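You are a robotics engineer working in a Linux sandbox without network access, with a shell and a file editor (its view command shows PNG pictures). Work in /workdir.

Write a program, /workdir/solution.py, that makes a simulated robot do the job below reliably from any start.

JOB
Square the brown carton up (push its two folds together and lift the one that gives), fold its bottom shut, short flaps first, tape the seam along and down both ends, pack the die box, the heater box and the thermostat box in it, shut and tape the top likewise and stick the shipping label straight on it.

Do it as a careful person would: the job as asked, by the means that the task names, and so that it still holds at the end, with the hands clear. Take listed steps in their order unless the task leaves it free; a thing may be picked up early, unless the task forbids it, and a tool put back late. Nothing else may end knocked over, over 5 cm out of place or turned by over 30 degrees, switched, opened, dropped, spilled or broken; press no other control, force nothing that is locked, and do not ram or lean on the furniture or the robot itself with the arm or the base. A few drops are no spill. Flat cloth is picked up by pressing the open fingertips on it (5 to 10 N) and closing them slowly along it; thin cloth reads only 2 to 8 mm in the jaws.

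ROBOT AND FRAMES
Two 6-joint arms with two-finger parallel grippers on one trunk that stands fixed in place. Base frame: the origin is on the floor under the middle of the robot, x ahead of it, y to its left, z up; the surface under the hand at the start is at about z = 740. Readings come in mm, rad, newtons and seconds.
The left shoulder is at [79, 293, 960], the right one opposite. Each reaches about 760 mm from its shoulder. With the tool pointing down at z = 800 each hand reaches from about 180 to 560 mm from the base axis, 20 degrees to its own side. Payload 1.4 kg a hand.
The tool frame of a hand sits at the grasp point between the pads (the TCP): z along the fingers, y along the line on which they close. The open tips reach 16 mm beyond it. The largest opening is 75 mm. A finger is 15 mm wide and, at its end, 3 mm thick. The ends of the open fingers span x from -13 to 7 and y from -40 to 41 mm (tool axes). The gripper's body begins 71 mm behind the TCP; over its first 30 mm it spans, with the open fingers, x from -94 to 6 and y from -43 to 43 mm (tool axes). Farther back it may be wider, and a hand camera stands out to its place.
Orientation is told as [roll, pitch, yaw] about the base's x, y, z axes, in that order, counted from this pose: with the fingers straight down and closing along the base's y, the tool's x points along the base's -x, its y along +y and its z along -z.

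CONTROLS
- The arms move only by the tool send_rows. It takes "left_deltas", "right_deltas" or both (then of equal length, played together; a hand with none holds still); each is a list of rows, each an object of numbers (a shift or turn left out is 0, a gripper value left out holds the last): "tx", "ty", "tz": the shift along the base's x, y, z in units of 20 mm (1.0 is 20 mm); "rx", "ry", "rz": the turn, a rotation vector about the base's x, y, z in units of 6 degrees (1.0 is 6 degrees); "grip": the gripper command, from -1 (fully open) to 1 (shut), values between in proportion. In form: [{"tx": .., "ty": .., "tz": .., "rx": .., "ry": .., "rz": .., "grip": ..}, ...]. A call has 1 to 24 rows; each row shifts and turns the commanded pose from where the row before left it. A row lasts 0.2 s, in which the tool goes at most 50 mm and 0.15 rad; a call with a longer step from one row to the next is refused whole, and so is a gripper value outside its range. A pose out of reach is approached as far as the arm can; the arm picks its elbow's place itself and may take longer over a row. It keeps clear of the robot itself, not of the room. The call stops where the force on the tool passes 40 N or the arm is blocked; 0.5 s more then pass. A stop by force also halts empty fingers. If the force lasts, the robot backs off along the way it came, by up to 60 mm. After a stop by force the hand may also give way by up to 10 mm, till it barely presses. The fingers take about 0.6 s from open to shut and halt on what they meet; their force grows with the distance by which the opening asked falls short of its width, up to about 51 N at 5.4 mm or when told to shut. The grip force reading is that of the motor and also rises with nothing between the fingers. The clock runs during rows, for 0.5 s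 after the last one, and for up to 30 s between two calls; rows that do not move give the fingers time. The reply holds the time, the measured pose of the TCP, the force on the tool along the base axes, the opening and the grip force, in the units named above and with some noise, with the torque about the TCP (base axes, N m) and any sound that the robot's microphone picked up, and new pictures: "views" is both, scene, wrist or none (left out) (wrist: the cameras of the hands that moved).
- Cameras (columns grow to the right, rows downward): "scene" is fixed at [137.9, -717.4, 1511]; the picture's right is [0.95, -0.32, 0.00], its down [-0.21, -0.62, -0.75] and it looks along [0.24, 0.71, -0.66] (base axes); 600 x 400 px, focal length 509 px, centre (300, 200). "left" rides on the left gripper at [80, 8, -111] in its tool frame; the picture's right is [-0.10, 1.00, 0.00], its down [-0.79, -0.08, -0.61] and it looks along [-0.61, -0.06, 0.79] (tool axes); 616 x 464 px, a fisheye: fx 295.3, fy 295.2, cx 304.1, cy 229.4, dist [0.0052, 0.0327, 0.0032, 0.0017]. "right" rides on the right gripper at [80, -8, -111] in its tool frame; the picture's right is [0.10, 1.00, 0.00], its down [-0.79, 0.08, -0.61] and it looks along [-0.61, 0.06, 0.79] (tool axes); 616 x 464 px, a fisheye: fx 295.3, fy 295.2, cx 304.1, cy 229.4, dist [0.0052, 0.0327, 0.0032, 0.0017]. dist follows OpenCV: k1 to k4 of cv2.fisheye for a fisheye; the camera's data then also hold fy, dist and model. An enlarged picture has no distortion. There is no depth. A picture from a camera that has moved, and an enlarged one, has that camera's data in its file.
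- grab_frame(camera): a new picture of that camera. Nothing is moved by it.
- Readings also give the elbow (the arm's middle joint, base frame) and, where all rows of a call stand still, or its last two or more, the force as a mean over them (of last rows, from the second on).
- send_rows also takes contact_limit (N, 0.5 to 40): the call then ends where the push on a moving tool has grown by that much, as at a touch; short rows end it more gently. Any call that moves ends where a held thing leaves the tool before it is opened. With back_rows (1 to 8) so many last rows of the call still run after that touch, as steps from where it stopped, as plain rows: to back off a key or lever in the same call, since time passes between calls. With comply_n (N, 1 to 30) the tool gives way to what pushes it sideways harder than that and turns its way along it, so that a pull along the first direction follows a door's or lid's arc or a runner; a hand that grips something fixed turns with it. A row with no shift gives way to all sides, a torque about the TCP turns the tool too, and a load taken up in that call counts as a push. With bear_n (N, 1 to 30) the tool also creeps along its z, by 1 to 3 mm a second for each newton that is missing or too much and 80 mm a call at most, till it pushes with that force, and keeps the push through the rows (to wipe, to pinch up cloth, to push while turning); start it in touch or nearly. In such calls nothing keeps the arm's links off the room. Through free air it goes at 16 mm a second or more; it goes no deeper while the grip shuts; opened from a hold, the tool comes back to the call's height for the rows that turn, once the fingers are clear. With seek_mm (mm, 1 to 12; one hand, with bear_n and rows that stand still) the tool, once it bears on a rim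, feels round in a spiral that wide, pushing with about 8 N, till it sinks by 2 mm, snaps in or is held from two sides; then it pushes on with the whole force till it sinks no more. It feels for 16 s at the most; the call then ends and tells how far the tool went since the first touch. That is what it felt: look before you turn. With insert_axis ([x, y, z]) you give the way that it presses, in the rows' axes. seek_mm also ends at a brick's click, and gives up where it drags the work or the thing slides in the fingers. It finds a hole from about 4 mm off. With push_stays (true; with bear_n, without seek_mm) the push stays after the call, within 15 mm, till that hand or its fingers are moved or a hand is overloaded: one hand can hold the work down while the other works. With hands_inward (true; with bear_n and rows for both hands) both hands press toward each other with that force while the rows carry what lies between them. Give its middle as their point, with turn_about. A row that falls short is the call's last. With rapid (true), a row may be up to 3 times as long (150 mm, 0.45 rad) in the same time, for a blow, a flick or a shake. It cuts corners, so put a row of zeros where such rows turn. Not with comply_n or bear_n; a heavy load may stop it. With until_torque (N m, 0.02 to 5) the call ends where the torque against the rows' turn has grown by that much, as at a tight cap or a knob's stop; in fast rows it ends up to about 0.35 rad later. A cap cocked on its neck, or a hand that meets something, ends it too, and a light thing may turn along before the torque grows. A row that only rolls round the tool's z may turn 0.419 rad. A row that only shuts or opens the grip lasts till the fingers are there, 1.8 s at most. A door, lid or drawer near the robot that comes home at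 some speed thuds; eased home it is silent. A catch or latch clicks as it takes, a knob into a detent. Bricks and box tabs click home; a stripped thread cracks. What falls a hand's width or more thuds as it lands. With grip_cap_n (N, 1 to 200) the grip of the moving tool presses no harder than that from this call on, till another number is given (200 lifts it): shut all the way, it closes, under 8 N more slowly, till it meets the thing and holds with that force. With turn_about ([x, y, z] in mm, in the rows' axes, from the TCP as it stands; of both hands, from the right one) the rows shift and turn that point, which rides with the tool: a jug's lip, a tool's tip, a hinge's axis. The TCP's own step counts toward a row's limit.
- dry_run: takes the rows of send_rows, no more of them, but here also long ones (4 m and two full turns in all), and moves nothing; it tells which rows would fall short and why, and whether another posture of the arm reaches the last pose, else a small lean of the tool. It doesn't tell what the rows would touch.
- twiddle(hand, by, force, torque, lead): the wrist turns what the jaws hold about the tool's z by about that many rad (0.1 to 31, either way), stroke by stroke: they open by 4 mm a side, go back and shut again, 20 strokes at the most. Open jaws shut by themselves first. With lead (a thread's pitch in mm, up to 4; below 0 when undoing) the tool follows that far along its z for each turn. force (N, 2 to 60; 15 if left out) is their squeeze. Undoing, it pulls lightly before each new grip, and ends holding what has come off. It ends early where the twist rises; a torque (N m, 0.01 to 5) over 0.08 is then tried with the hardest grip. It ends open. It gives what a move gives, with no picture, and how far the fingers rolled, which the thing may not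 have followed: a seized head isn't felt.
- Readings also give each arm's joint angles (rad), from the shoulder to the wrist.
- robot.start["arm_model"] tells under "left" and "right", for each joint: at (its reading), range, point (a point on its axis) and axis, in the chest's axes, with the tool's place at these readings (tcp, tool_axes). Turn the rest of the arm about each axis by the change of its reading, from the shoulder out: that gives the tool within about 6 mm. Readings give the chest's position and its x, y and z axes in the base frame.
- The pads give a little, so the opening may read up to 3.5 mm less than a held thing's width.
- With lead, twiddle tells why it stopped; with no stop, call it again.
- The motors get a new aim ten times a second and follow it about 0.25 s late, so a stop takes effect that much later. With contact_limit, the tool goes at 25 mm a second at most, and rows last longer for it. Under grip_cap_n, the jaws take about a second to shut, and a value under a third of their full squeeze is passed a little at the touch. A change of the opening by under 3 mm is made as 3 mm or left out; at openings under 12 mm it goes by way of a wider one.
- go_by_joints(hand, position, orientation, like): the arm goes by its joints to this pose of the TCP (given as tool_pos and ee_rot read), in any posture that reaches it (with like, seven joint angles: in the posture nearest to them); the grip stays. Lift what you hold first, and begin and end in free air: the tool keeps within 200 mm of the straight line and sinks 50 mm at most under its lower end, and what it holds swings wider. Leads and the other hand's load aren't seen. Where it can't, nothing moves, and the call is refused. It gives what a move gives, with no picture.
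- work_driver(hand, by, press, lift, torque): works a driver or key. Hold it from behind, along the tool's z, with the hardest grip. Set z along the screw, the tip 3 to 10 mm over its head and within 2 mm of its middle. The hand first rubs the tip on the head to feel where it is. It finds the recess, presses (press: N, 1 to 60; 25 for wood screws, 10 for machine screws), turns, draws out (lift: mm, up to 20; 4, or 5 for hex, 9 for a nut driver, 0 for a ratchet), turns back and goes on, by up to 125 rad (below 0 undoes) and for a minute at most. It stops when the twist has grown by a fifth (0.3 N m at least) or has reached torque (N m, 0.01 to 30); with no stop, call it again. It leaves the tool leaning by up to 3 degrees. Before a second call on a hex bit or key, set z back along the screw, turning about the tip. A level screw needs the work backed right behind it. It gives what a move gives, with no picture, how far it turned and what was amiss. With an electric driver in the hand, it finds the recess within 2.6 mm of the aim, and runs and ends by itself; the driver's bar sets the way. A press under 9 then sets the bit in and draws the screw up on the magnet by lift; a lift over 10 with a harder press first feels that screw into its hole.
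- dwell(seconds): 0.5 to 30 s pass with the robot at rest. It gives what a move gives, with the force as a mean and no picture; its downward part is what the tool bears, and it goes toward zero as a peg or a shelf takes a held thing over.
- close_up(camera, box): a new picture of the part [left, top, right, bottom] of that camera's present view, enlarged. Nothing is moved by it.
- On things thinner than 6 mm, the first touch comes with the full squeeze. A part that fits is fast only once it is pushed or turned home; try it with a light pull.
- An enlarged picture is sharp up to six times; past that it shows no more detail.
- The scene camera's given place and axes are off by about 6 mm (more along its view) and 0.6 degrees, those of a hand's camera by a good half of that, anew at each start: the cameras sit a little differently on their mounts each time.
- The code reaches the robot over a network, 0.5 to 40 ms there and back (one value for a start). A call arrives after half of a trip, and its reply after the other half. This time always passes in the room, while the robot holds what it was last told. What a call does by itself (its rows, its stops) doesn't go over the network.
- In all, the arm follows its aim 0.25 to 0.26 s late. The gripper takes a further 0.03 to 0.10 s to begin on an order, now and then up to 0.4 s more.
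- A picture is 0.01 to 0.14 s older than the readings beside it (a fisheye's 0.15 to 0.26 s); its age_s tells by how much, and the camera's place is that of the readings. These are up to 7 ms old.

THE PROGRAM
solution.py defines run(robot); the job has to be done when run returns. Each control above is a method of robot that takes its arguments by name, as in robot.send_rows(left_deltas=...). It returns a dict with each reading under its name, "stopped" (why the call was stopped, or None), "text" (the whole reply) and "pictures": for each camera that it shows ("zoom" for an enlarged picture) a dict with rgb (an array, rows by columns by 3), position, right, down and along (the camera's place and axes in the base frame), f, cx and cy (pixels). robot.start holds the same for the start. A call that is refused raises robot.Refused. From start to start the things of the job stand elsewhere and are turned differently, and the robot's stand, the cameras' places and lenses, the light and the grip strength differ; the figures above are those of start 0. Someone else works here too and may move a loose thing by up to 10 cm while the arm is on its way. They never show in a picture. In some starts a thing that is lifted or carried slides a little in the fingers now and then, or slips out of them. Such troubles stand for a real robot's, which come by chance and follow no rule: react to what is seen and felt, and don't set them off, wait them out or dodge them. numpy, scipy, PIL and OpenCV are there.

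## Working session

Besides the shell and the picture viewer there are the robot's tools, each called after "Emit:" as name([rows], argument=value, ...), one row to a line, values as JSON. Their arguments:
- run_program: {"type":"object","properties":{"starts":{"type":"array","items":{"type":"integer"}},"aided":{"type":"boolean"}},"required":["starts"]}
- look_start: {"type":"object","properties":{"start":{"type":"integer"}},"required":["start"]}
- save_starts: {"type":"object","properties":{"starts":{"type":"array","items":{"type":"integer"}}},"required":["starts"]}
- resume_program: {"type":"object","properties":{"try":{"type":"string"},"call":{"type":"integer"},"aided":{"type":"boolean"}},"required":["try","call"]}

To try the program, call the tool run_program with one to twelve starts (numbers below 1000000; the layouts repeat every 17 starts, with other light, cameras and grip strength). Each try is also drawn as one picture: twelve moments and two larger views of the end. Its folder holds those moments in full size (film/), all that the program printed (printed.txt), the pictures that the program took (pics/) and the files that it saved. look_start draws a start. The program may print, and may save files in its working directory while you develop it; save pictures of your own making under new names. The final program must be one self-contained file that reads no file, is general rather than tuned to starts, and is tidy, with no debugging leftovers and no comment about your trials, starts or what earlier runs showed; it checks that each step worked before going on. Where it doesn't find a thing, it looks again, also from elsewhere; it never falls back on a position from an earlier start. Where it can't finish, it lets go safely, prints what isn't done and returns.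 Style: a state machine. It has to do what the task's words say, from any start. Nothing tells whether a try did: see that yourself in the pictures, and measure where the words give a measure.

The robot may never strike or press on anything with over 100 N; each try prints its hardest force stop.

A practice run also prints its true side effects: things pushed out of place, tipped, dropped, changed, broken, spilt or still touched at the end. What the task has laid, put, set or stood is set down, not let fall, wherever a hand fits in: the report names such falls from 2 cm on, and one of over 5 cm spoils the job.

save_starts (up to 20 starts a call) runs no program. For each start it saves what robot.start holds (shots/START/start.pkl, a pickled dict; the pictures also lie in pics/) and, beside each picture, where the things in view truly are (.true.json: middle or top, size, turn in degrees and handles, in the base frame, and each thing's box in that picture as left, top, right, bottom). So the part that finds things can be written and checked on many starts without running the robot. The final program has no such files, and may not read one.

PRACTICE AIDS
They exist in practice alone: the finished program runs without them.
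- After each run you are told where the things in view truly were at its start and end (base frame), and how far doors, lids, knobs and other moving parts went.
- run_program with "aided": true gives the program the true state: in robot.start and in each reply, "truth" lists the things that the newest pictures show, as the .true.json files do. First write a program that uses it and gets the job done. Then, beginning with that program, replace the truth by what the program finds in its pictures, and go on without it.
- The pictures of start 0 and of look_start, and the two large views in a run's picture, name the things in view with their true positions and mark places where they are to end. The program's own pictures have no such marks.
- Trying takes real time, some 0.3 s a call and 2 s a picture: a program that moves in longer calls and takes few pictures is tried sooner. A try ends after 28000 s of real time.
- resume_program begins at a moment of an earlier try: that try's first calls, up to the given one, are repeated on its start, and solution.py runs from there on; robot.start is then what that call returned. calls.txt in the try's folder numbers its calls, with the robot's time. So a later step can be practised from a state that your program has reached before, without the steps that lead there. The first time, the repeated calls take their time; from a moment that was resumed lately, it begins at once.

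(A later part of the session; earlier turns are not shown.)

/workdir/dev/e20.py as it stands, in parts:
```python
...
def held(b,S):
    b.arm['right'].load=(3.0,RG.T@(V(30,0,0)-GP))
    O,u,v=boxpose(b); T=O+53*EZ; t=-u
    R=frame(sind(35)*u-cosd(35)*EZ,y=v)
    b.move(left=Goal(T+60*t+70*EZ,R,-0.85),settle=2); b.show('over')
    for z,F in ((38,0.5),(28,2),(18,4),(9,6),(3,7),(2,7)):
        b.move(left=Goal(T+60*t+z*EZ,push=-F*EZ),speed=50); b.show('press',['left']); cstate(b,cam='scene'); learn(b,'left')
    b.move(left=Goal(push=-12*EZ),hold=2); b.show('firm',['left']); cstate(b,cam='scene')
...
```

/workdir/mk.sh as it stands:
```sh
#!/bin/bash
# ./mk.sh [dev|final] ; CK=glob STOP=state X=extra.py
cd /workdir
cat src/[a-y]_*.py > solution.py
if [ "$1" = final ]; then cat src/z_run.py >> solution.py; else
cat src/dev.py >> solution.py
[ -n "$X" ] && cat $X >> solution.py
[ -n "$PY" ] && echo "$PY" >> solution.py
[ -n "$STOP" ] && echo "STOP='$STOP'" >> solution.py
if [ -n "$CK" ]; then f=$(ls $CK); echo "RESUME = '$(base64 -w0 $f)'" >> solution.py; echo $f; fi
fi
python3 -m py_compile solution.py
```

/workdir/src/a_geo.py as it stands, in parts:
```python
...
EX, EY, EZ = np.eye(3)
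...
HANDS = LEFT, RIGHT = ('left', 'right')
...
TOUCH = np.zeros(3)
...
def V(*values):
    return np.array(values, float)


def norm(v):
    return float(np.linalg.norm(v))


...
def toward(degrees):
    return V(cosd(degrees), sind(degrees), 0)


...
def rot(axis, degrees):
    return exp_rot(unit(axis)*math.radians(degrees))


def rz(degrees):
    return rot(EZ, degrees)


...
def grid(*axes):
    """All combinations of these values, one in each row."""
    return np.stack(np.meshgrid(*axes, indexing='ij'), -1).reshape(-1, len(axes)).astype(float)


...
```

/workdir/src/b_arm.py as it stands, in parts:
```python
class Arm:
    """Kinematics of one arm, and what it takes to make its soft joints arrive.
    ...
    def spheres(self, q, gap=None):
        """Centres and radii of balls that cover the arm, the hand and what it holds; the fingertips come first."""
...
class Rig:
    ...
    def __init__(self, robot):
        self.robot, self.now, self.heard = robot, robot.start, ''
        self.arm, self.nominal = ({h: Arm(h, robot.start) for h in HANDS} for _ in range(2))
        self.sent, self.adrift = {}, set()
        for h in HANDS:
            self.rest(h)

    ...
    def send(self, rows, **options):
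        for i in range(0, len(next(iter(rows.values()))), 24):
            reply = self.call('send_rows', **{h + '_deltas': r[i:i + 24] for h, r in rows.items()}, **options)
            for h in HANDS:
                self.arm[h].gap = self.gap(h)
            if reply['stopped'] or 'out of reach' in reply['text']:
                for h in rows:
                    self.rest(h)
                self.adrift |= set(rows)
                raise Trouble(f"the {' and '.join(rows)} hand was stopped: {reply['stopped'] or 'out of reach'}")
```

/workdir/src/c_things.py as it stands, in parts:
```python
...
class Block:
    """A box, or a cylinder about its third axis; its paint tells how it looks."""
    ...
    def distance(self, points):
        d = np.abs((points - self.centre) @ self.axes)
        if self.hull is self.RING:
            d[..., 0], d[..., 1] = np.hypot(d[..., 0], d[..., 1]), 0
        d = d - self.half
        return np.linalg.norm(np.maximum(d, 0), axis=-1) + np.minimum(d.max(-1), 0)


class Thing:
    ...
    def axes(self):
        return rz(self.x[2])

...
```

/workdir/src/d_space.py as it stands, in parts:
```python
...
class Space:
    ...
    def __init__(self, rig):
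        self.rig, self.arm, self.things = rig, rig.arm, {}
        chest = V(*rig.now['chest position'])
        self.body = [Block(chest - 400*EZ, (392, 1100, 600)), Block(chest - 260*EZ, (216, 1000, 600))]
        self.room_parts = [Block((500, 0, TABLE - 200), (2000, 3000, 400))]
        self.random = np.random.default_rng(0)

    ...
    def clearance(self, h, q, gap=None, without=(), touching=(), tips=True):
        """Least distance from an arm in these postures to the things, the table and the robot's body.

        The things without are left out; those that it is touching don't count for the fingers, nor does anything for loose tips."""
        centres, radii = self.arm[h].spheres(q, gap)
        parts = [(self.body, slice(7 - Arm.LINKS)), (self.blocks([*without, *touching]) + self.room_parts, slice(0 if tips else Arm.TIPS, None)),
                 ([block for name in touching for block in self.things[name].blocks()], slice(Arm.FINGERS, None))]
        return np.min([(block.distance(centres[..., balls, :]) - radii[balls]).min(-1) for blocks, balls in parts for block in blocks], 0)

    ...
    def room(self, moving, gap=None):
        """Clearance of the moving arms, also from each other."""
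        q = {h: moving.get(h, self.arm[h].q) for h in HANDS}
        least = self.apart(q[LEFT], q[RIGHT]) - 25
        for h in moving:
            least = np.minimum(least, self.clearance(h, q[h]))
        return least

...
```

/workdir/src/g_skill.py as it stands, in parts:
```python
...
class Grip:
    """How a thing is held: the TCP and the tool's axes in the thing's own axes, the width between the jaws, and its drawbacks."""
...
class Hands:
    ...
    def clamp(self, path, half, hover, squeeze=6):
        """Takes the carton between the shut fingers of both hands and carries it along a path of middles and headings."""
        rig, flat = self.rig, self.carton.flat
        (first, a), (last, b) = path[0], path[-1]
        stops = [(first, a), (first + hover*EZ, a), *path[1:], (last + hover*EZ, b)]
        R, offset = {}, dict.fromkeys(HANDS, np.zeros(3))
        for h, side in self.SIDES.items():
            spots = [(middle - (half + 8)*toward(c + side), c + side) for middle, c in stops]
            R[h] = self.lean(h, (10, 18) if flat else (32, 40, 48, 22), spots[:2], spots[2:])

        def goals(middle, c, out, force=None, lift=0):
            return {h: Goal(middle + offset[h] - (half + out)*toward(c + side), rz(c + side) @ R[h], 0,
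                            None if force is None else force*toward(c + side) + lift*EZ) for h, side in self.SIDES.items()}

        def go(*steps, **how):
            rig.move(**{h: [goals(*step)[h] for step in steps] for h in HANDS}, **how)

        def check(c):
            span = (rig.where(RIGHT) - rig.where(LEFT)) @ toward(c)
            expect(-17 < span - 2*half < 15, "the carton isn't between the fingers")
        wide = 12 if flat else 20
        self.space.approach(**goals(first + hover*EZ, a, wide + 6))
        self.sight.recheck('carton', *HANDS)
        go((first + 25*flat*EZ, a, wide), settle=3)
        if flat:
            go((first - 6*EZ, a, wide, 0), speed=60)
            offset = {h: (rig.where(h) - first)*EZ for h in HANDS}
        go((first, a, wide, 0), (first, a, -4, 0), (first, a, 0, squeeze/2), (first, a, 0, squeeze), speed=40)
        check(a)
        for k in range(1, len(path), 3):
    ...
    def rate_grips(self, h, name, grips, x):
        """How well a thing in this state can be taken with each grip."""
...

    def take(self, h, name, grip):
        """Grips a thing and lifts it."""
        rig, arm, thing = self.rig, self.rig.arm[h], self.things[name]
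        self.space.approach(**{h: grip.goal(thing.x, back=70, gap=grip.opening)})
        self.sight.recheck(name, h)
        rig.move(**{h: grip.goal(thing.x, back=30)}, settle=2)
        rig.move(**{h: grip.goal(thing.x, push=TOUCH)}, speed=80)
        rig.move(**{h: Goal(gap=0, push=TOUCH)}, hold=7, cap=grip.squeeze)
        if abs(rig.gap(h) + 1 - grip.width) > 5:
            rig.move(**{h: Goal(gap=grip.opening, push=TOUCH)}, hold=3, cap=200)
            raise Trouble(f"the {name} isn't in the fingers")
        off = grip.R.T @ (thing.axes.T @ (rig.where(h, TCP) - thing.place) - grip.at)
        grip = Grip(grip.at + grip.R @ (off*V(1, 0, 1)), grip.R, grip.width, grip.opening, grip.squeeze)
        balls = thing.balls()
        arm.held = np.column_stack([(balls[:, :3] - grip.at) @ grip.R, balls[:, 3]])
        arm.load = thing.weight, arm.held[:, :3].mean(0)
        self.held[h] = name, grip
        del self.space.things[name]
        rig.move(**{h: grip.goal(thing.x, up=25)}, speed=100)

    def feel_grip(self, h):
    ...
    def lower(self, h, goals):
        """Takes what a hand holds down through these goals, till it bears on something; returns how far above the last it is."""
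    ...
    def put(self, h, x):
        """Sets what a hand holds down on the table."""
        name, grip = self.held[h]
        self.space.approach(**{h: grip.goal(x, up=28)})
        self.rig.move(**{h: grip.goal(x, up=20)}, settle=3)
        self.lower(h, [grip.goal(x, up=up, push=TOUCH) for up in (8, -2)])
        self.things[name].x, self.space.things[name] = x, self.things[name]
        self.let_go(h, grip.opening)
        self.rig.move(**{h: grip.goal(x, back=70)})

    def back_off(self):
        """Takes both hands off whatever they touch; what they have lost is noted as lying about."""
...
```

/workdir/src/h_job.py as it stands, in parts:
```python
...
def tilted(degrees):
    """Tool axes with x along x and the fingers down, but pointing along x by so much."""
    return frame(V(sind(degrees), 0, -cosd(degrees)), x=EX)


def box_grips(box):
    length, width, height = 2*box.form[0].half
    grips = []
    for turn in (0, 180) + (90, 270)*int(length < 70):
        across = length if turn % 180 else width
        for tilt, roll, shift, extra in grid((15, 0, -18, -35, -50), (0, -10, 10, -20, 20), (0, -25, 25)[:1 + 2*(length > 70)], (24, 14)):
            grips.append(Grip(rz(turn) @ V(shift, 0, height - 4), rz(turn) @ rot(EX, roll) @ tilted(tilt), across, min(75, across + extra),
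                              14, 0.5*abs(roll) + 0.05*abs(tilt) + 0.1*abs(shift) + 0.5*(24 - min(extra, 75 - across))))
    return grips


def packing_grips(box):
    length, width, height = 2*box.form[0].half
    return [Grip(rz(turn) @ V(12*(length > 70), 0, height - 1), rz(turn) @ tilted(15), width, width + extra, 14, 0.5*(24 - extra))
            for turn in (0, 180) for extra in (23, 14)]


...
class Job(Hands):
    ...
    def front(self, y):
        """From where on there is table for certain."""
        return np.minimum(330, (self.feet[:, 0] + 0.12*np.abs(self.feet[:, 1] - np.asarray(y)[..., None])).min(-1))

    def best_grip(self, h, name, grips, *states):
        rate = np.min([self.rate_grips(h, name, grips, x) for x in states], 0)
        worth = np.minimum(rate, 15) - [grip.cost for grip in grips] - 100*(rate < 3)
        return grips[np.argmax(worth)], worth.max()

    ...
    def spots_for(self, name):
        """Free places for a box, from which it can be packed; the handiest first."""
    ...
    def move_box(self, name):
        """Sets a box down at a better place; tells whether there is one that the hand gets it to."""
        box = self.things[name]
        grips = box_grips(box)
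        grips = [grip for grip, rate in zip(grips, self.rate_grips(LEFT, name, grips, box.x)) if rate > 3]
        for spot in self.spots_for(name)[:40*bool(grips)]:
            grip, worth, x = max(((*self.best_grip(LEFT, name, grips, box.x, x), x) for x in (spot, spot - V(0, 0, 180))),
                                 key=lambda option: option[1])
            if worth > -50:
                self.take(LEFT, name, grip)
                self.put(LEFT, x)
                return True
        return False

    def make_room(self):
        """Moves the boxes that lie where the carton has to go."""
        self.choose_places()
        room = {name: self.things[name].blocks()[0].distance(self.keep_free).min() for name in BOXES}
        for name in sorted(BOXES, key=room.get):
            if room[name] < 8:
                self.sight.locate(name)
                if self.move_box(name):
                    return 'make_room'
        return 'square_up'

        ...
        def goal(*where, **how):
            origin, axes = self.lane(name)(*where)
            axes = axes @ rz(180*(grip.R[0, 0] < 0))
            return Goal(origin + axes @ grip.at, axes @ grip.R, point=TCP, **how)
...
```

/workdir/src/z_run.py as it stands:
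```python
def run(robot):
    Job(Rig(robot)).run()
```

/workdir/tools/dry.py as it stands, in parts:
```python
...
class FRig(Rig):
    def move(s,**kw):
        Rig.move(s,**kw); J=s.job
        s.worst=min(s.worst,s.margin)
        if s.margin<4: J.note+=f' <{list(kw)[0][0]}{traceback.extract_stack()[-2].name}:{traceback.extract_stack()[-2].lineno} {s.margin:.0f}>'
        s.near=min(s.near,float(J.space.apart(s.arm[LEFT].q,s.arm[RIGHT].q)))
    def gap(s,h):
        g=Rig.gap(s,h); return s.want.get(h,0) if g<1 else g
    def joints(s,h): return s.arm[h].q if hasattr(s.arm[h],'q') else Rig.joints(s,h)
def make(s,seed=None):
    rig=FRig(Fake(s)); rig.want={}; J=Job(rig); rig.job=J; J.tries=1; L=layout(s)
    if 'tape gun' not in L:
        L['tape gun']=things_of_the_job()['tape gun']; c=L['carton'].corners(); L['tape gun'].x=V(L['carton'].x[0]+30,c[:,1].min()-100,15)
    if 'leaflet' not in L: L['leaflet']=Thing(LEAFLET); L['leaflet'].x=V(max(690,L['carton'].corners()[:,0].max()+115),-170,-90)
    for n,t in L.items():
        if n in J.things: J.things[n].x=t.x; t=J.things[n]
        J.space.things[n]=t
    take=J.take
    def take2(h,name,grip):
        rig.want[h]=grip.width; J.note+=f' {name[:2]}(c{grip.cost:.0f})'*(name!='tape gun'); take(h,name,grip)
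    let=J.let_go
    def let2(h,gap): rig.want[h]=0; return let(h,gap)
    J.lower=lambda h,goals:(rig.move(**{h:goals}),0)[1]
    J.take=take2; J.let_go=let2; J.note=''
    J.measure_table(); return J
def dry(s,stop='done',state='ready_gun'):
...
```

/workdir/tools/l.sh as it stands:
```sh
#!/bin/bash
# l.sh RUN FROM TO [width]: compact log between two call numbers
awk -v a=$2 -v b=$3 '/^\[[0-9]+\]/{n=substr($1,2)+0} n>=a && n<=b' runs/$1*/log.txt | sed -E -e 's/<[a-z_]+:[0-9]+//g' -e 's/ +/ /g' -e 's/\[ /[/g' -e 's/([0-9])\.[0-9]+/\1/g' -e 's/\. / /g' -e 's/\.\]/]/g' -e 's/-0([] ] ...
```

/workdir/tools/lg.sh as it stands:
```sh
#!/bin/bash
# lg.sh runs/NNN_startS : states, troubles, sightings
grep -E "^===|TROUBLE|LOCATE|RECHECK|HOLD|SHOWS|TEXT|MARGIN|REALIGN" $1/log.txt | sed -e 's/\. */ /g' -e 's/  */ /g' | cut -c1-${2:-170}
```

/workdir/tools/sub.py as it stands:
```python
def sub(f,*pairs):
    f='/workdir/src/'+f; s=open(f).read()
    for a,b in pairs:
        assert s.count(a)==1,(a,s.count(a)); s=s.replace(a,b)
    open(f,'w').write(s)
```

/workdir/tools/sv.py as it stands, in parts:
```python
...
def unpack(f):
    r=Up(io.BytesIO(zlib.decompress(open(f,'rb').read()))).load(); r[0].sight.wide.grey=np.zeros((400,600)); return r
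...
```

View /tmp/m2.png

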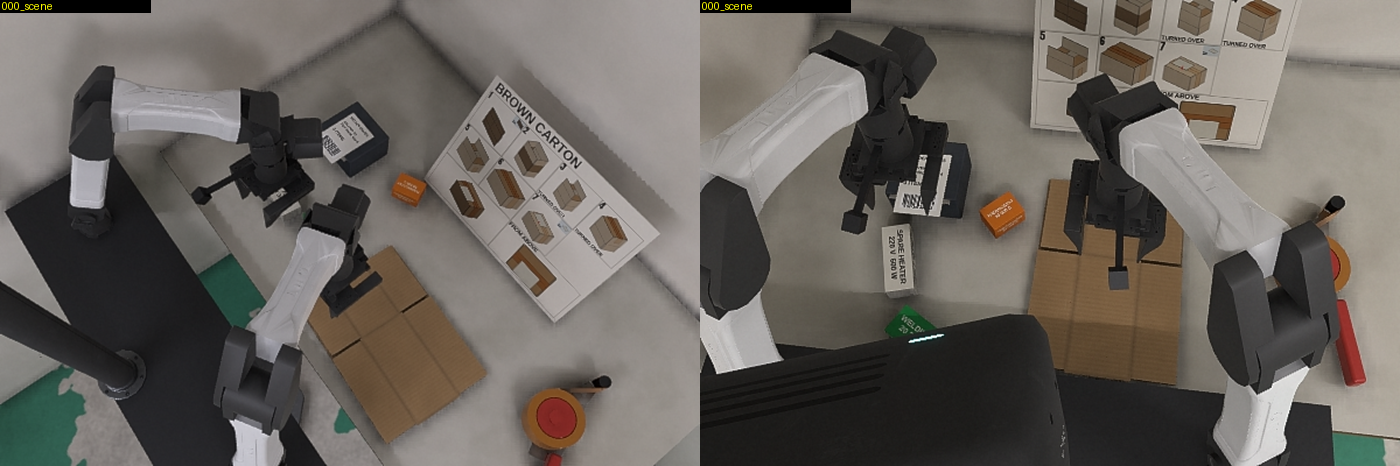

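```bash
cd /workdir && cat > /tmp/p.py <<'E'
exec(open('tools/sub.py').read())
s=open('src/h_job.py').read()
a=s.index('def box_grips'); b=s.index('def packing_grips')
s=s[:a]+'''def box_grips(box, rolls=(0,), shifts=(0, -20, 20)):
    length, width, height = 2*box.form[0].half
    grips = []
    for turn in (0, 180) + (90, 270)*int(length < 70):
        across = length if turn % 180 else width
        for tilt, roll, shift, extra in grid((15, 0, -18, -35, -50), rolls, shifts if length > 70 else (0,), (24, 14)):
            grips.append(Grip(rz(turn) @ V(shift, 0, height - 4), rz(turn) @ rot(EX, roll) @ tilted(tilt), across, min(75, across + extra),
                              14, 0.3*abs(roll) + 0.05*abs(tilt) + 0.1*abs(shift) + 0.5*(24 - min(extra, 75 - across))))
    return grips


'''+s[b:]
open('src/h_job.py','w').write(s)
sub('h_job.py',
('''        for spot in self.spots_for(name)[:40*bool(grips)]:''','''        if not grips:
            return self.drag_box(name)
        for spot in self.spots_for(name)[:40]:'''),
('''    def make_room(self):''','''    def drag_box(self, name):
        """Slides a box that the hand can only take askew to where it gets at it better; tells whether it could."""
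        box = self.things[name]
        grip, worth = self.best_grip(LEFT, name, box_grips(box, range(-30, 31, 10), range(-44, 45, 22)), box.x)
        balls, square, options = box.balls(), box_grips(box), []
        for shift in grid(range(-75, 76, 25), range(-75, 76, 25), (0,)):
            way = box.place + balls[:, :3] @ box.axes.T + np.linspace(0, 1, 5)[:, None, None]*shift
            room, (x, y, _) = (self.space.distance(way, [name]) - balls[:, 3]).min(1), way[-1].T
            on_top = (shift[0] > 0 or x.min() > self.front(y).max()) and (shift[1] <= 0 or y.max() < self.left_end)
            if on_top and room.min() >= min(room[0], 5) and self.rate_grips(LEFT, name, [grip], box.x + shift)[0] > 3:
                options.append((self.best_grip(LEFT, name, square, box.x + shift)[1] + 0.1*min(room[-1], 40) - 0.02*norm(shift), box.x + shift))
        better, x = max(options, key=lambda option: option[0], default=(-100, None))
        if min(worth, better) < -50:
            return False
        self.grasp(LEFT, name, grip)
        self.rig.move(left=self.held[LEFT][1].goal(x, up=1, push=TOUCH), speed=50)
        self.leave(LEFT, x)
        return True

    def make_room(self):'''))
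sub('g_skill.py',
('''    def take(self, h, name, grip):
        """Grips a thing and lifts it."""
''','''    def grasp(self, h, name, grip):
'''),
("if abs(rig.gap(h) + 1 - grip.width) > 5:","if not -6 < rig.gap(h) - grip.width < 4 + 20*abs(grip.R[2, 1]):"),
('''        rig.move(**{h: grip.goal(thing.x, up=25)}, speed=100)
''','''
    def take(self, h, name, grip):
        self.grasp(h, name, grip)
        self.rig.move(**{h: self.held[h][1].goal(self.things[name].x, up=25)}, speed=100)
'''),
('''        self.lower(h, [grip.goal(x, up=up, push=TOUCH) for up in (8, -2)])
''','''        self.lower(h, [grip.goal(x, up=up, push=TOUCH) for up in (8, -2)])
        self.leave(h, x)

    def leave(self, h, x):
        name, grip = self.held[h]
'''),
('''        """Sets what a hand holds down on the table."""
        name, grip = self.held[h]''','''        """Sets what a hand holds down on the table."""
        grip = self.held[h][1]'''))
s=open('tools/dry.py').read()
s=s.replace("take=J.take","take=J.grasp").replace("J.take=take2","J.grasp=take2")
open('tools/dry.py','w').write(s)
E
python3 /tmp/p.py; python3 tools/dry.py 7 11 8 2>&1 | cut -c1-900
```

```text
7: ready_un m30; make_rom m99; squareup m26; stand_up m18; fold_sap m21; fold_sap m25; creaseps m30; fold_lap m23 a54; fold_lap m25; tape_end m24 a50; check_pe m90; tape_end m19 a50; check_pe m90; tip_over m23; stand_up m29; packck di(c0) m14; packck he(c7) m22; packck he(c0) m10; packck th(c0) m16; fold_sap m14; fold_sap m41; creaseps m45; fold_lap m17; fold_lap m26; tape_end m24 a50; check_pe m90; tape_end m9 a50; check_pe m90; stick_el m16; returnun m35; returnun m90; t=870
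11: ready_un m33; make_rom th(c0) m22; make_rom m99; squareup m19; stand_up m18; fold_sap m21; fold_sap m25; creaseps m30; fold_lap m23 a54; fold_lap m25; tape_end m26 a50; check_pe m90; tape_end m19 a50; check_pe m90; tip_over m23; stand_up m29; packck di(c12) m14; packck di(c0) m18; packck he(c1) m39; packck he(c0) m10; packck th(c1) m38; packck th(c0) m16; fold_sap m14; fold_sap m41; creaseps m45; fold_lap m17; fold_lap m26; tape_end m26 a50; check_pe m90; tape_end m9 a50; check_pe m90; stick_el m14; returnun m33; returnun m90; t=943
8: ready_un m28; make_rom di(c1) m45; make_rom m99; squareup m21; stand_up m23; fold_sap m16; fold_sap m27; creaseps m27; fold_lap m27 a54; fold_lap m33; tape_end m28 a49; check_pe m90; tape_end m18 a49; check_pe m90; tip_over m22; stand_up m29; packck di(c0) m12; packck he(c0) m13; [pack TROUBLE no way to take the thermostat box @pack] packck m99; t=490
```

```bash
cd /workdir; CK='runs/072_start7/ck_0362*' PY="MAXT=2" ./mk.sh
```

```text
runs/072_start7/ck_0362_pack.pkl
```

Emit:
resume_program(try="072_start7", call=362, aided=true)

```text
start 7: the program ran to its end; ended at 921 s after 203 calls; force stops 0; side effects: none; picture: runs/073_start7/film.png
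truly, at the start (base frame, mm): brown carton middle [395.0, -84.0, 742.0], turned -103.0 degrees; die box middle [309.0, 111.0, 760.0], turned -2.0 degrees; brown carton inside top [351.0, -74.0, 813.0], turned -103.0 degrees; heater box middle [246.0, 216.0, 758.0], turned -96.0 degrees; thermostat box middle [367.0, 236.0, 759.0], turned -125.0 degrees; shipping label middle [493.0, 194.0, 815.0], turned -114.0 degrees; label feeder middle [517.0, 184.0, 777.0], turned -114.0 degrees; brown carton left bottom flap middle [321.0, -36.0, 748.0], turned to 0.0 degrees (shut 90.0, open 0.0); brown carton front bottom flap middle [310.0, -65.0, 742.0], turned to 0.0 degrees (shut 90.0, open 0.0); brown carton left wall middle [401.0, -55.0, 748.0], turned to 2.0 degrees (shut 90.0, open 0.0); brown carton back bottom flap middle [280.0, -201.0, 751.0], turned to 0.0 degrees (shut 90.0, open 0.0); brown carton back wall middle [364.0, -220.0, 751.0], turned to 178.0 degrees (shut 90.0, open 0.0); brown carton left top flap middle [482.0, -73.0, 748.0], turned to 0.0 degrees (shut 90.0, open 0.0); brown carton front top flap middle [479.0, -103.0, 742.0], turned to 0.0 degrees (shut 90.0, open 0.0); brown carton back top flap middle [448.0, -239.0, 751.0], turned to 0.0 degrees (shut 90.0, open 0.0); leaflet middle [675.0, -159.0, 873.0], turned -77.0 degrees
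truly, at the end (base frame, mm): brown carton middle [345.0, -176.0, 792.0], turned 135.0 degrees; shipping label middle [493.0, 195.0, 815.0], turned -115.0 degrees; brown carton right wall middle [322.0, -53.0, 792.0], turned to 89.1 degrees (shut 90.0, open 0.0); brown carton left wall middle [467.0, -196.0, 792.0], turned to 89.1 degrees (shut 90.0, open 0.0); brown carton right top flap middle [348.0, -78.0, 839.0], turned to 90.0 degrees (shut 90.0, open 0.0); brown carton left top flap middle [441.0, -172.0, 839.0], turned to 90.0 degrees (shut 90.0, open 0.0); brown carton front top flap middle [370.0, -151.0, 843.0], turned to 90.3 degrees (shut 90.0, open 0.0); brown carton back top flap middle [419.0, -98.0, 843.0], turned to 90.3 degrees (shut 90.0, open 0.0); brown carton back wall middle [445.0, -73.0, 792.0], turned to 90.9 degrees (shut 90.0, open 0.0); leaflet middle [675.0, -159.0, 873.0], turned -77.0 degrees; red tape gun middle [422.0, -527.0, 769.0], turned 47.0 degrees; label feeder middle [517.0, 184.0, 777.0], turned -115.0 degrees
truly, parts that move: brown carton left bottom flap turns from 90 (shut) to 0 (open) degrees: 0 at the start, 0 to 90 on the way, 89.7 at the end; brown carton front bottom flap turns from 90 (shut) to 0 (open) degrees: 0 at the start, 0 to 90.2 on the way, 90 at the end; brown carton left wall turns from 90 (shut) to 0 (open) degrees: 2 at the start, 2 to 89.1 on the way, 89.1 at the end; brown carton back bottom flap turns from 90 (shut) to 0 (open) degrees: 0 at the start, 0 to 90.3 on the way, 90 at the end; brown carton back wall turns from 90 (shut) to 0 (open) degrees: 178 at the start, 90.9 to 178 on the way, 90.9 at the end; brown carton left top flap turns from 90 (shut) to 0 (open) degrees: 0 at the start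, 0 to 138.5 on the way, 90 at the end; brown carton front top flap turns from 90 (shut) to 0 (open) degrees: 0 at the start, -0.3 to 90.3 on the way, 90.3 at the end; brown carton back top flap turns from 90 (shut) to 0 (open) degrees: 0 at the start, -0.4 to 90.3 on the way, 90.3 at the end
tape end: the left and right hand was stopped: out of reach
tape end: the left and right hand was stopped: out of reach
calls 565 t 922
```

```bash
cd /workdir && tools/lg.sh runs/073_start7 150 | grep -v "^ *LOCATE carton" | cut -c1-260 | head -50; grep TEXT runs/073_start7/log.txt | cut -c1-400
```

```text
=== pack call 362 t591
 LOCATE heater box x=[241 216 -96 ] err=[-4 6 -0 2 0 1]
 RECHECK heater box x=[242 216 -94 ] err=[-4 -0 1 1 5] m0 93 s1 00 n55
=== pack call 376 t614
 LOCATE heater box x=[259 236 -96 ] err=[-4 -0 4 -0 ]
 RECHECK heater box x=[264 234 -96 ] err=[ 0 6 -1 9 -0 2] m1 00 s1 00 n60
 RECHECK carton x=[ 369 -74 -138 91 -0 0 0 0 ] err=[-2 6 -0 8 -0 1] m0 95 s0 56 n149
=== pack call 399 t651
 LOCATE thermostat box x=[364 236 56 ] err=[-3 2 0 2 0 8]
 RECHECK thermostat box x=[366 238 54 ] err=[-0 6 2 3 -0 7] m1 00 s1 00 n41
 RECHECK carton x=[ 371 -83 -134 93 0 -0 0 -0 ] err=[-3 1 -1 2 0 5] m0 96 s0 48 n127
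=== fold_short_flap call 422 t689
 RECHECK carton x=[ 368 -83 -134 94 -0 0 -0 -0 ] err=[-6 2 -1 6 -0 3] m0 88 s0 46 n190
 RECHECK carton x=[ 395 -124 -93 91 -0 -0 -0 -0 ] err=[ 0 7 -0 7 -0 4] m0 93 s0 76 n277
=== fold_short_flap call 444 t722
 RECHECK carton x=[ 394 -126 -93 92 -0 -0 -0 -0 ] err=[-0 6 -2 -0 7] m0 91 s0 69 n267
=== crease_short_flaps call 454 t735
 RECHECK carton x=[ 394 -124 -93 92 -0 -0 -0 -0 ] err=[-0 6 -0 1 0 ] m0 95 s0 54 n269
=== fold_long_flap call 464 t772
 RECHECK carton x=[ 393 -126 -93 92 0 -0 -0 -0 ] err=[-1 6 -2 7 -0 6] m0 91 s0 50 n264
 RECHECK carton x=[ 391 -126 -46 91 0 0 0 -0 ] err=[-2 1 -0 5 -0 3] m0 88 s0 23 n190
=== fold_long_flap call 489 t810
 RECHECK carton x=[ 393 -127 -45 91 0 0 0 -0 ] err=[-1 2 -2 2 -0 5] m0 90 s0 27 n205
=== tape_end call 502 t832
 LOCATE tape gun x=[ 411 -518 46 ] err=?
 RECHECK tape gun x=[ 410 -523 46 ] err=[-3 6 -4 7 -0 2] m0 87 s0 57 n125
 RECHECK carton x=[ 392 -125 -45 91 -0 0 0 0 ] err=[-2 5 -0 9 -0 1] m0 98 s0 49 n280
 HOLD tape gun [ 3 3 -0 1 0 3][-0 -0 2 -0 1] m0 79 s0 56 n22 true y-49 0 t89 | [2 8 0 2 5 ] y-54 t88 | [ 2 1 -1 5 2 2] y-53 t88
[531] TEXT ['heard: rip, snap, rip']
[532] TEXT ['heard: rip']
[533] TEXT ['heard: rip']
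[535] TEXT ['heard: rip']
[536] TEXT ['heard: rip']
[538] TEXT ['heard: rip']
[539] TEXT ['heard: rip']
[540] TEXT ['heard: rip']
[541] TEXT ['heard: snap']
=== check_tape call 549 t902
 SHOWS 1 0
=== tape_end call 551 t904
 RECHECK carton x=[ 393 -124 -44 90 0 0 0 0 ] err=[-1 7 0 1 0 3] m0 87 s0 64 n311
[556] TEXT ["left hand out of reach, approached as far as the arm can: row 5 (row 5: the arm would meet the robot's body; short by 6 0 mm and 0 0 rad)
TROUBLE the left and right hand was stopped: out of reach ['tape_end:1767', 'shift_carton:1295', 'clamp:1234', 'go:1226', 'move:1968', 'move:363', 'se
=== tape_end call 556 t913
 REALIGN {'left', 'right'}
 RECHECK carton x=[ 392 -126 -45 90 0 0 0 0 ] err=[-2 8 -1 2 -0 5] m0 87 s0 60 n296
[565] TEXT ["left hand out of reach, approached as far as the arm can: row 1 (row 1: the arm would meet the robot's body; short by 4 0 mm and 0 0 rad)
TROUBLE the left and right hand was stopped: out of reach ['tape_end:1767', 'shift_carton:1295', 'clamp:1234', 'go:1226', 'move:1968', 'move:372', 'mo
=== tape_end call 565 t922
[531] TEXT ['heard: rip, snap, rip']
[532] TEXT ['heard: rip']
[533] TEXT ['heard: rip']
[535] TEXT ['heard: rip']
[536] TEXT ['heard: rip']
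[538] TEXT ['heard: rip']
[539] TEXT ['heard: rip']
[540] TEXT ['heard: rip']
[541] TEXT ['heard: snap']
[556] TEXT ["left hand out of reach, approached as far as the arm can: row 5 (row 5: the arm would meet the robot's body; short by 6.0 mm and 0.0 rad)"]
[565] TEXT ["left hand out of reach, approached as far as the arm can: row 1 (row 1: the arm would meet the robot's body; short by 4.0 mm and 0.0 rad)"]
```

```bash
cd /workdir && tools/l.sh 073 521 566 200; grep -h "robot's body" runs/0[4-7]*/log.txt runs/0[4-7]*/printed.txt 2>/dev/null | cut -c1-120 | sort | uniq -c | head
```

```text
[521] t857 tape_end:1785 | l [353 -85 895] e[0 1 0] r0 F[-2 3 0] g70 | r [491 -224 779] e[0 0 0] r0 F[0 -1 -3] g22
[522] t859 tape_end:1787 | l [352 -89 866] e[-1 -2 3] r1 F[-1 0 7] g70
[523] t860 tape_end:1787 | l [352 -89 851] e[0 -2 4 ] r1 F[-1 1 12] g70
[524] t861 press:1203 | l [351 -88 846] e[-1 -1 -1] r0 F[0 0 18] g70
[525] t862 press:1206 | l [351 -88 846] e[-1 -1 0] r0 F[-1 1 18] g70
[526] t864 tape_end:1792 | r [476 -209 778] e[0 0 -1] r0 F[4 -1 -4] g22
[527] t864 press:1203 | r [473 -205 777] e[-3 3 -2] r1 F[7 -4 -3] g22
[528] t865 press:1206 | r [473 -205 777] e[0 0 -2] r1 F[8 -4 -5] g22
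[529] t866 press:1203 | r [473 -205 777] e[0 0 -2] r1 F[7 -3 -4] g22
[530] t867 press:1206 | r [473 -205 777] e[0 0 -2] r2 F[8 -4 -4] g22
[531] TEXT ['heard: rip, snap, rip']
[531] t869 tape_end:1796 | l [353 -88 846] e[0 -1 0] r0 F[-3 3 18] g70 | r [472 -204 799] e[0 1 -1] r1 F[4 -3 -7] g22
[532] TEXT ['heard: rip']
[532] t870 tape_end:1796 | l [353 -88 846] e[0 -1 0] r0 F[-4 4 19] g70 | r [472 -205 821] e[0 0 -1] r1 F[4 -3 -7] g22
[533] TEXT ['heard: rip']
[533] t872 tape_end:1796 | l [353 -88 846] e[0 -1 0] r0 F[-5 3 18] g70 | r [472 -205 840] e[0 0 -1] r1 F[5 -3 -7] g22
[534] t874 tape_end:1799 | l [351 -88 846] e[-1 0 0 ] r1 F[-2 0 18] g70 | r [457 -191 863] e[-1 0 -1] r1 F[3 0 -3] g22
[535] TEXT ['heard: rip']
[535] t876 tape_end:1800 | r [455 -190 857] e[-1 0 2] r0 F[1 0 6] g22
[536] TEXT ['heard: rip']
[536] t878 tape_end:1803 | r [447 -182 858] e[9 -10 2] r2 F[3 -1 4] g22
[537] t880 tape_end:1806 | l [262 5 906] e[1 0 0] r1 F[3 -3 0] g70
[538] TEXT ['heard: rip']
[538] t882 tape_end:1803 | r [425 -154 858] e[7 -4 3] r1 F[3 -1 4] g22
[539] TEXT ['heard: rip']
[539] t884 tape_end:1803 | r [402 -129 858] e[6 0 3] r1 F[2 0 5] g22
[540] TEXT ['heard: rip']
[540] t886 tape_end:1803 | r [375 -105 859] e[4 0 3] r1 F[3 0 5] g22
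[541] TEXT ['heard: snap']
[541] t888 tape_end:1807 | r [419 -151 951] e[-1 2 -4] r0 F[-3 -1 -7] g22
[543] t895 put:1429 | r [384 -594 781] e[0 -16 0] r5 F[-2 4 -3] g22
[544] t896 put:1430 | r [376 -583 784] e[-1 0 -2] r1 F[0 0 -4] g22
[545] t897 lower:1412 | r [381 -589 775] e[3 -5 1] r2 F[-2 2 -3] g22
[546] t898 lower:1412 | r [382 -587 770] e[3 -3 6 ] r2 F[-3 3 -1] g22
[547] t899 lower:1414 | r [385 -591 773] e[2 -3 3] r1 F[-1 4 -3] g22
[548] t901 let_go:1423 | r [395 -579 767] e[7 2 10] r4 F[0 0 0] g52
[549] t902 leave:1438 | r [356 -610 828] e[4 0 3] r2 F[1 0 -2] g52
=== check_tape call 549 t902
[550] t904 make_way:689 | l [269 213 969] e[-3 -1 -1] r0 F[0 -1 -2] g70
[551] pic#41 scene C[345,-176,792]y135t90 ft=90 kb=90 kt=90 lb=90 lt=90 lw=89 rt=90
 LOCATE carton x=[392 -125 -45 90 0 0 0 0] err=[-2 0 0]
 SHOWS 1
=== tape_end call 551 t904
[552] pic#42 scene C[345,-176,792]y135t90 ft=90 kb=90 kt=90 lb=90 lt=90 lw=89 rt=90
 LOCATE carton x=[393 -125 -44 90 0 0 0 0] err=[-1 0 0]
[553] t912 clamp:1232 | l [303 -33 897] e[3 1 -3] r1 F[-1 4 -2] g0 | r [485 -214 901] e[0 2 0] r1 F[0 1 -2] g0
[554] pic#43 left C[345,-176,792]y135t90 fb=90 ft=90 kb=90 kt=90 lb=90 lt=90 lw=89 rt=90
[555] pic#44 right C[345,-176,792]y135t90 ft=90 kb=90 kt=90 lb=90 lt=90 lw=89 rt=90
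 RECHECK carton x=[393 -124 -44 90 0 0 0 0] err=[-1 0 0] m0 s0 n311
[556] TEXT ["left hand out of reach, approached as far as the arm can: row 5 (row 5: the arm would meet the robot's body; short by 6 mm and 0 rad)"]
[556] t913 clamp:1234 | l [305 -37 817] e[0 0 0] r0 F[0 0 0] g0 | r [484 -213 813] e[0 0 0] r0 F[1 0 1] g0
TROUBLE the left and right hand was stopped: out of reach ['tape_end:1767', 'shift_carton:1295', 'clamp:1234', 'go:1226', 'move:1968', 'move:363', 'send:397']
=== tape_end call 556 t913
[557] t916 back_off:1453 | l [301 -28 904] e[-3 8 -12] r1 F[0 0 -1] g0 | r [479 -244 859] e[-6 2 -16] r1 F[0 1 -2] g0
 REALIGN {'left', 'right'}
[560] pic#45 scene C[345,-176,792]y135t90 ft=90 kb=90 kt=90 lb=90 lt=90 lw=89 rt=90
 LOCATE carton x=[393 -125 -44 90 0 0 0 0] err=[-1 0 0]
[561] t919 clamp:1232 | l [300 -33 900] e[0 1 0] r0 F[0 0 1] g0 | r [485 -214 902] e[0 2 1] r1 F[-3 1 0] g0
[562] pic#46 left C[345,-176,792]y135t90 ft=90 kb=90 kt=90 lb=90 lt=90 lw=89 rt=90
[563] pic#47 right C[345,-176,792]y135t90 ft=90 kb=90 kt=90 lb=90 lt=90 lw=89 rt=90
 RECHECK carton x=[392 -126 -45 90 0 0 0 0] err=[-2 -1 0] m0 s0 n296
[565] TEXT ["left hand out of reach, approached as far as the arm can: row 1 (row 1: the arm would meet the robot's body; short by 4 mm and 0 rad)"]
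[565] t922 clamp:1234 | l [307 -42 817] e[0 0 0] r0 F[0 0 1] g0 | r [484 -212 812] e[0 0 0] r0 F[0 0 2] g0
TROUBLE the left and right hand was stopped: out of reach ['tape_end:1767', 'shift_carton:1295', 'clamp:1234', 'go:1226', 'move:1968', 'move:372', 'move:1968', 'move:363', 'send:397']
=== tape_end call 565 t922
      1 -100 900 17.0 8.0 right hand would fall short: row 15, 16, 17, 18, 19, 20, 21, 22, 23, 24 (row 15: the arm would meet th
      1 -100 980 32.0 10.0 right hand would fall short: row 13, 14, 15, 16, 17, 18, 19, 20, 21, 22, 23, 24 (row 13: the arm woul
      1 -30 900 27.0 24.0 right hand would fall short: row 15, 16, 17, 18, 19, 20, 21, 22, 23, 24 (row 15: the arm would meet th
      1 -30 980 44.0 26.0 right hand would fall short: row 13, 14, 15, 16, 17, 18, 19, 20, 21, 22, 23, 24 (row 13: the arm would
      1 110 900 48.0 41.0 right hand would fall short: row 15, 16, 17, 18, 19, 20, 21, 22, 23, 24 (row 15: the arm would meet th
      1 40 900 37.0 36.0 right hand would fall short: row 15, 16, 17, 18, 19, 20, 21, 22, 23, 24 (row 15: the arm would meet the
      1 40 980 51.0 42.0 right hand would fall short: row 13, 14, 15, 16, 17, 18, 19, 20, 21, 22, 23, 24 (row 13: the arm would 
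      1 [293] TEXT ["right hand out of reach, approached as far as the arm can: row 1 (row 1: the arm would meet the robot's bod
      1 [402] TEXT ["right hand out of reach, approached as far as the arm can: row 18 (row 18: the arm would meet the robot's b
      1 [50] TEXT ["right hand out of reach, approached as far as the arm can: row 4 (row 4: the arm would meet the robot's body
```

View /workdir/runs/073_start7/film.png

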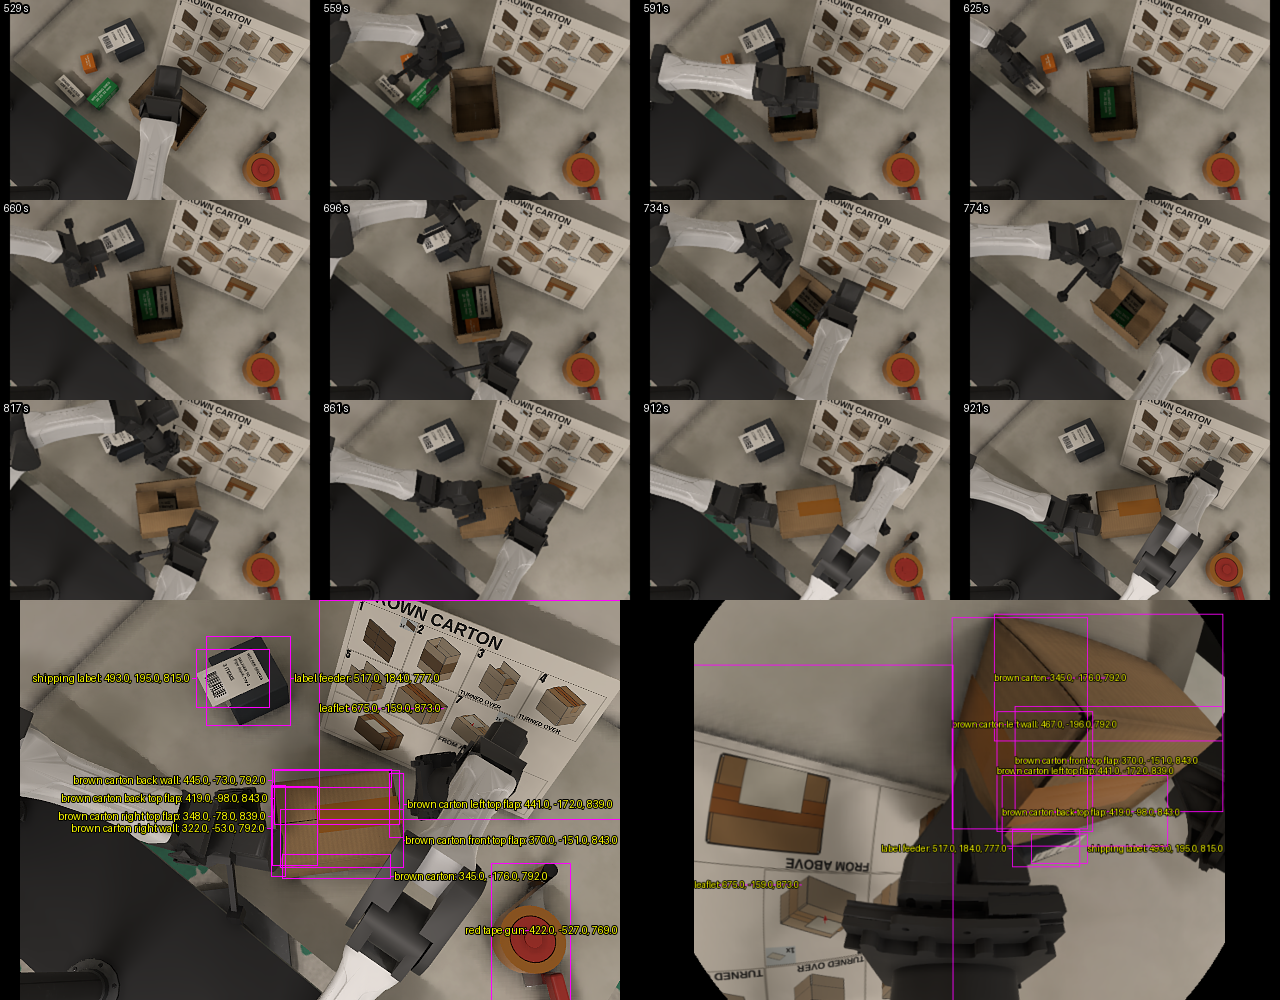

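```bash
cd /workdir && cat > /tmp/t.py <<'E'
exec(open('tools/sv.py').read())
for f in ('ck_0556_tape_end','ck_0565_tape_end'):
    job,_=unpack(f'runs/073_start7/{f}.pkl'); rig=job.rig
    for name,arm in (('nominal',rig.nominal[LEFT]),('true',rig.arm[LEFT])):
        q=rig.joints(LEFT); c,r=arm.spheres(q,0)
        for b in job.space.body:
            d=b.distance(c)-r; k=np.argsort(d)[:4]; print(name,[(int(i),c[i].round().astype(int).tolist(),int(r[i]),int(d[i])) for i in k])
    print(np.degrees(rig.arm[LEFT].offset), rig.arm[LEFT].shift)
E
python3 /tmp/t.py; grep -n "robot's body" runs/06*/log.txt | cut -c1-150
```

```text
nominal [(40, [173, -108, 883], 20, 2), (39, [198, -84, 902], 10, 31), (33, [238, -22, 894], 14, 39), (38, [219, -65, 913], 10, 47)]
nominal [(56, [69, 282, 960], 45, -83), (55, [83, 255, 1019], 40, -21), (54, [97, 227, 1077], 40, 36), (40, [173, -108, 883], 20, 44)]
true [(40, [173, -108, 884], 20, 3), (39, [198, -83, 903], 10, 32), (33, [237, -20, 894], 14, 39), (38, [219, -64, 914], 10, 48)]
true [(56, [70, 283, 965], 45, -79), (55, [84, 256, 1024], 40, -16), (54, [98, 228, 1082], 40, 41), (40, [173, -108, 884], 20, 45)]
[ 0.2  0.5  0.5 -0.6  0.1  1.3] [0.6 1.4 5.3]
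nominal [(40, [174, -112, 882], 20, 2), (39, [199, -87, 901], 10, 31), (33, [239, -25, 892], 14, 40), (38, [220, -68, 912], 10, 47)]
nominal [(56, [69, 282, 960], 45, -83), (55, [83, 254, 1018], 40, -21), (54, [97, 227, 1077], 40, 36), (40, [174, -112, 882], 20, 46)]
true [(40, [174, -112, 883], 20, 3), (39, [199, -86, 902], 10, 32), (33, [238, -24, 893], 14, 39), (38, [220, -67, 913], 10, 48)]
true [(56, [70, 283, 965], 45, -79), (55, [84, 255, 1023], 40, -16), (54, [98, 227, 1081], 40, 41), (40, [174, -112, 883], 20, 46)]
[ 0.2  0.5  0.5 -0.6  0.1  1.3] [0.6 1.4 5.3]
runs/061_start3/log.txt:61:[50] TEXT ["right hand out of reach, approached as far as the arm can: row 4 (row 4: the arm would meet the robot's body; s
runs/061_start3/log.txt:69:[54] TEXT ["right hand out of reach, approached as far as the arm can: row 1 (row 1: the arm would meet the robot's body; s
runs/061_start3/log.txt:77:[58] TEXT ["right hand out of reach, approached as far as the arm can: row 9 (row 9: the arm would meet the robot's body; s
runs/061_start3/log.txt:93:[69] TEXT ["right hand out of reach, approached as far as the arm can: row 4 (row 4: the arm would meet the robot's body; s
runs/063_start3/log.txt:62:[51] TEXT ["right hand out of reach, approached as far as the arm can: row 4 (row 4: the arm would meet the robot's body; s
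runs/063_start3/log.txt:76:[61] TEXT ["right hand out of reach, approached as far as the arm can: row 4 (row 4: the arm would meet the robot's body; s
runs/063_start3/log.txt:93:[74] TEXT ["right hand out of reach, approached as far as the arm can: row 4 (row 4: the arm would meet the robot's body; s
runs/063_start3/log.txt:109:[86] TEXT ["right hand out of reach, approached as far as the arm can: row 4 (row 4: the arm would meet the robot's body; 
runs/063_start3/log.txt:124:[97] TEXT ["right hand out of reach, approached as far as the arm can: row 4 (row 4: the arm would meet the robot's body; 
```

```bash
cd /workdir && cat > /tmp/p.py <<'E'
exec(open('tools/sub.py').read())
sub('d_space.py',
("Block(chest - 400*EZ, (392, 1100, 600))","Block(chest - 390*EZ, (392, 1100, 600))"),
("""        parts = [(self.body, slice(7 - Arm.LINKS)), (self.blocks""","""        body = [Block(block.centre, 2*(block.half + self.rig.berth)) for block in self.body]
        parts = [(body, slice(7 - Arm.LINKS)), (self.blocks"""))
sub('b_arm.py',
("self.sent, self.adrift = {}, set()","self.sent, self.adrift, self.berth = {}, set(), 0"),
("""                self.adrift |= set(rows)
""","""                self.adrift |= set(rows)
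                self.berth += 6*("robot's body" in reply['text'])
"""))
sub('g_skill.py',
("""            spots = [(middle - (half + 8)*toward(c + side), c + side) for middle, c in stops]""",
"""            spots = [(middle - (half + wide - 4)*toward(c + side), c + side) for middle, c in stops]"""),
("""        R, offset = {}, dict.fromkeys(HANDS, np.zeros(3))
""","""        R, offset, wide = {}, dict.fromkeys(HANDS, np.zeros(3)), 12 if flat else 20
"""),
("""        wide = 12 if flat else 20
        self.space.approach""","""        self.space.approach"""))
E
python3 /tmp/p.py; cat > /tmp/x2.py <<'E'
def patch(job):
    job.rig.berth=0; job.space.body[0].centre[2]=570
E
CK='runs/073_start7/ck_0551*' X=/tmp/x2.py PY="MAXT=2; SNAP=('stick_label',)" ./mk.sh
```

```text
runs/073_start7/ck_0551_tape_end.pkl
```

Emit:
resume_program(try="073_start7", call=551, aided=true)

```text
start 7: the program ran to its end; ended at 1121 s after 168 calls; force stops 0; side effects: none; picture: runs/074_start7/film.png
truly, at the start (base frame, mm): brown carton middle [395.0, -84.0, 742.0], turned -103.0 degrees; die box middle [309.0, 111.0, 760.0], turned -2.0 degrees; brown carton inside top [351.0, -74.0, 813.0], turned -103.0 degrees; heater box middle [246.0, 216.0, 758.0], turned -96.0 degrees; thermostat box middle [367.0, 236.0, 759.0], turned -125.0 degrees; shipping label middle [493.0, 194.0, 815.0], turned -114.0 degrees; label feeder middle [517.0, 184.0, 777.0], turned -114.0 degrees; brown carton left bottom flap middle [321.0, -36.0, 748.0], turned to 0.0 degrees (shut 90.0, open 0.0); brown carton front bottom flap middle [310.0, -65.0, 742.0], turned to 0.0 degrees (shut 90.0, open 0.0); brown carton left wall middle [401.0, -55.0, 748.0], turned to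 2.0 degrees (shut 90.0, open 0.0); brown carton back bottom flap middle [280.0, -201.0, 751.0], turned to 0.0 degrees (shut 90.0, open 0.0); brown carton back wall middle [364.0, -220.0, 751.0], turned to 178.0 degrees (shut 90.0, open 0.0); brown carton left top flap middle [482.0, -73.0, 748.0], turned to 0.0 degrees (shut 90.0, open 0.0); brown carton front top flap middle [479.0, -103.0, 742.0], turned to 0.0 degrees (shut 90.0, open 0.0); brown carton back top flap middle [448.0, -239.0, 751.0], turned to 0.0 degrees (shut 90.0, open 0.0); leaflet middle [675.0, -159.0, 873.0], turned -77.0 degrees
truly, at the end (base frame, mm): brown carton middle [465.0, -123.0, 792.0], turned -90.0 degrees; shipping label middle [365.0, -129.0, 845.0], turned -180.0 degrees; red tape gun middle [393.0, -501.0, 769.0], turned 13.0 degrees
truly, parts that move: brown carton left bottom flap turns from 90 (shut) to 0 (open) degrees: 0 at the start, 0 to 89.9 on the way, 89.7 at the end; brown carton front bottom flap turns from 90 (shut) to 0 (open) degrees: 0 at the start, 0 to 90.2 on the way, 90 at the end; brown carton left wall turns from 90 (shut) to 0 (open) degrees: 2 at the start, 2 to 89.2 on the way, 89.1 at the end; brown carton back bottom flap turns from 90 (shut) to 0 (open) degrees: 0 at the start, 0 to 90.1 on the way, 90 at the end; brown carton back wall turns from 90 (shut) to 0 (open) degrees: 178 at the start, 90.9 to 178 on the way, 90.9 at the end; brown carton left top flap turns from 90 (shut) to 0 (open) degrees: 0 at the start, 0 to 138.5 on the way, 90 at the end; brown carton front top flap turns from 90 (shut) to 0 (open) degrees: 0 at the start, -0.3 to 90.3 on the way, 90.3 at the end; brown carton back top flap turns from 90 (shut) to 0 (open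) degrees: 0 at the start, -0.4 to 90.3 on the way, 90.3 at the end
calls 719 t 1120
```

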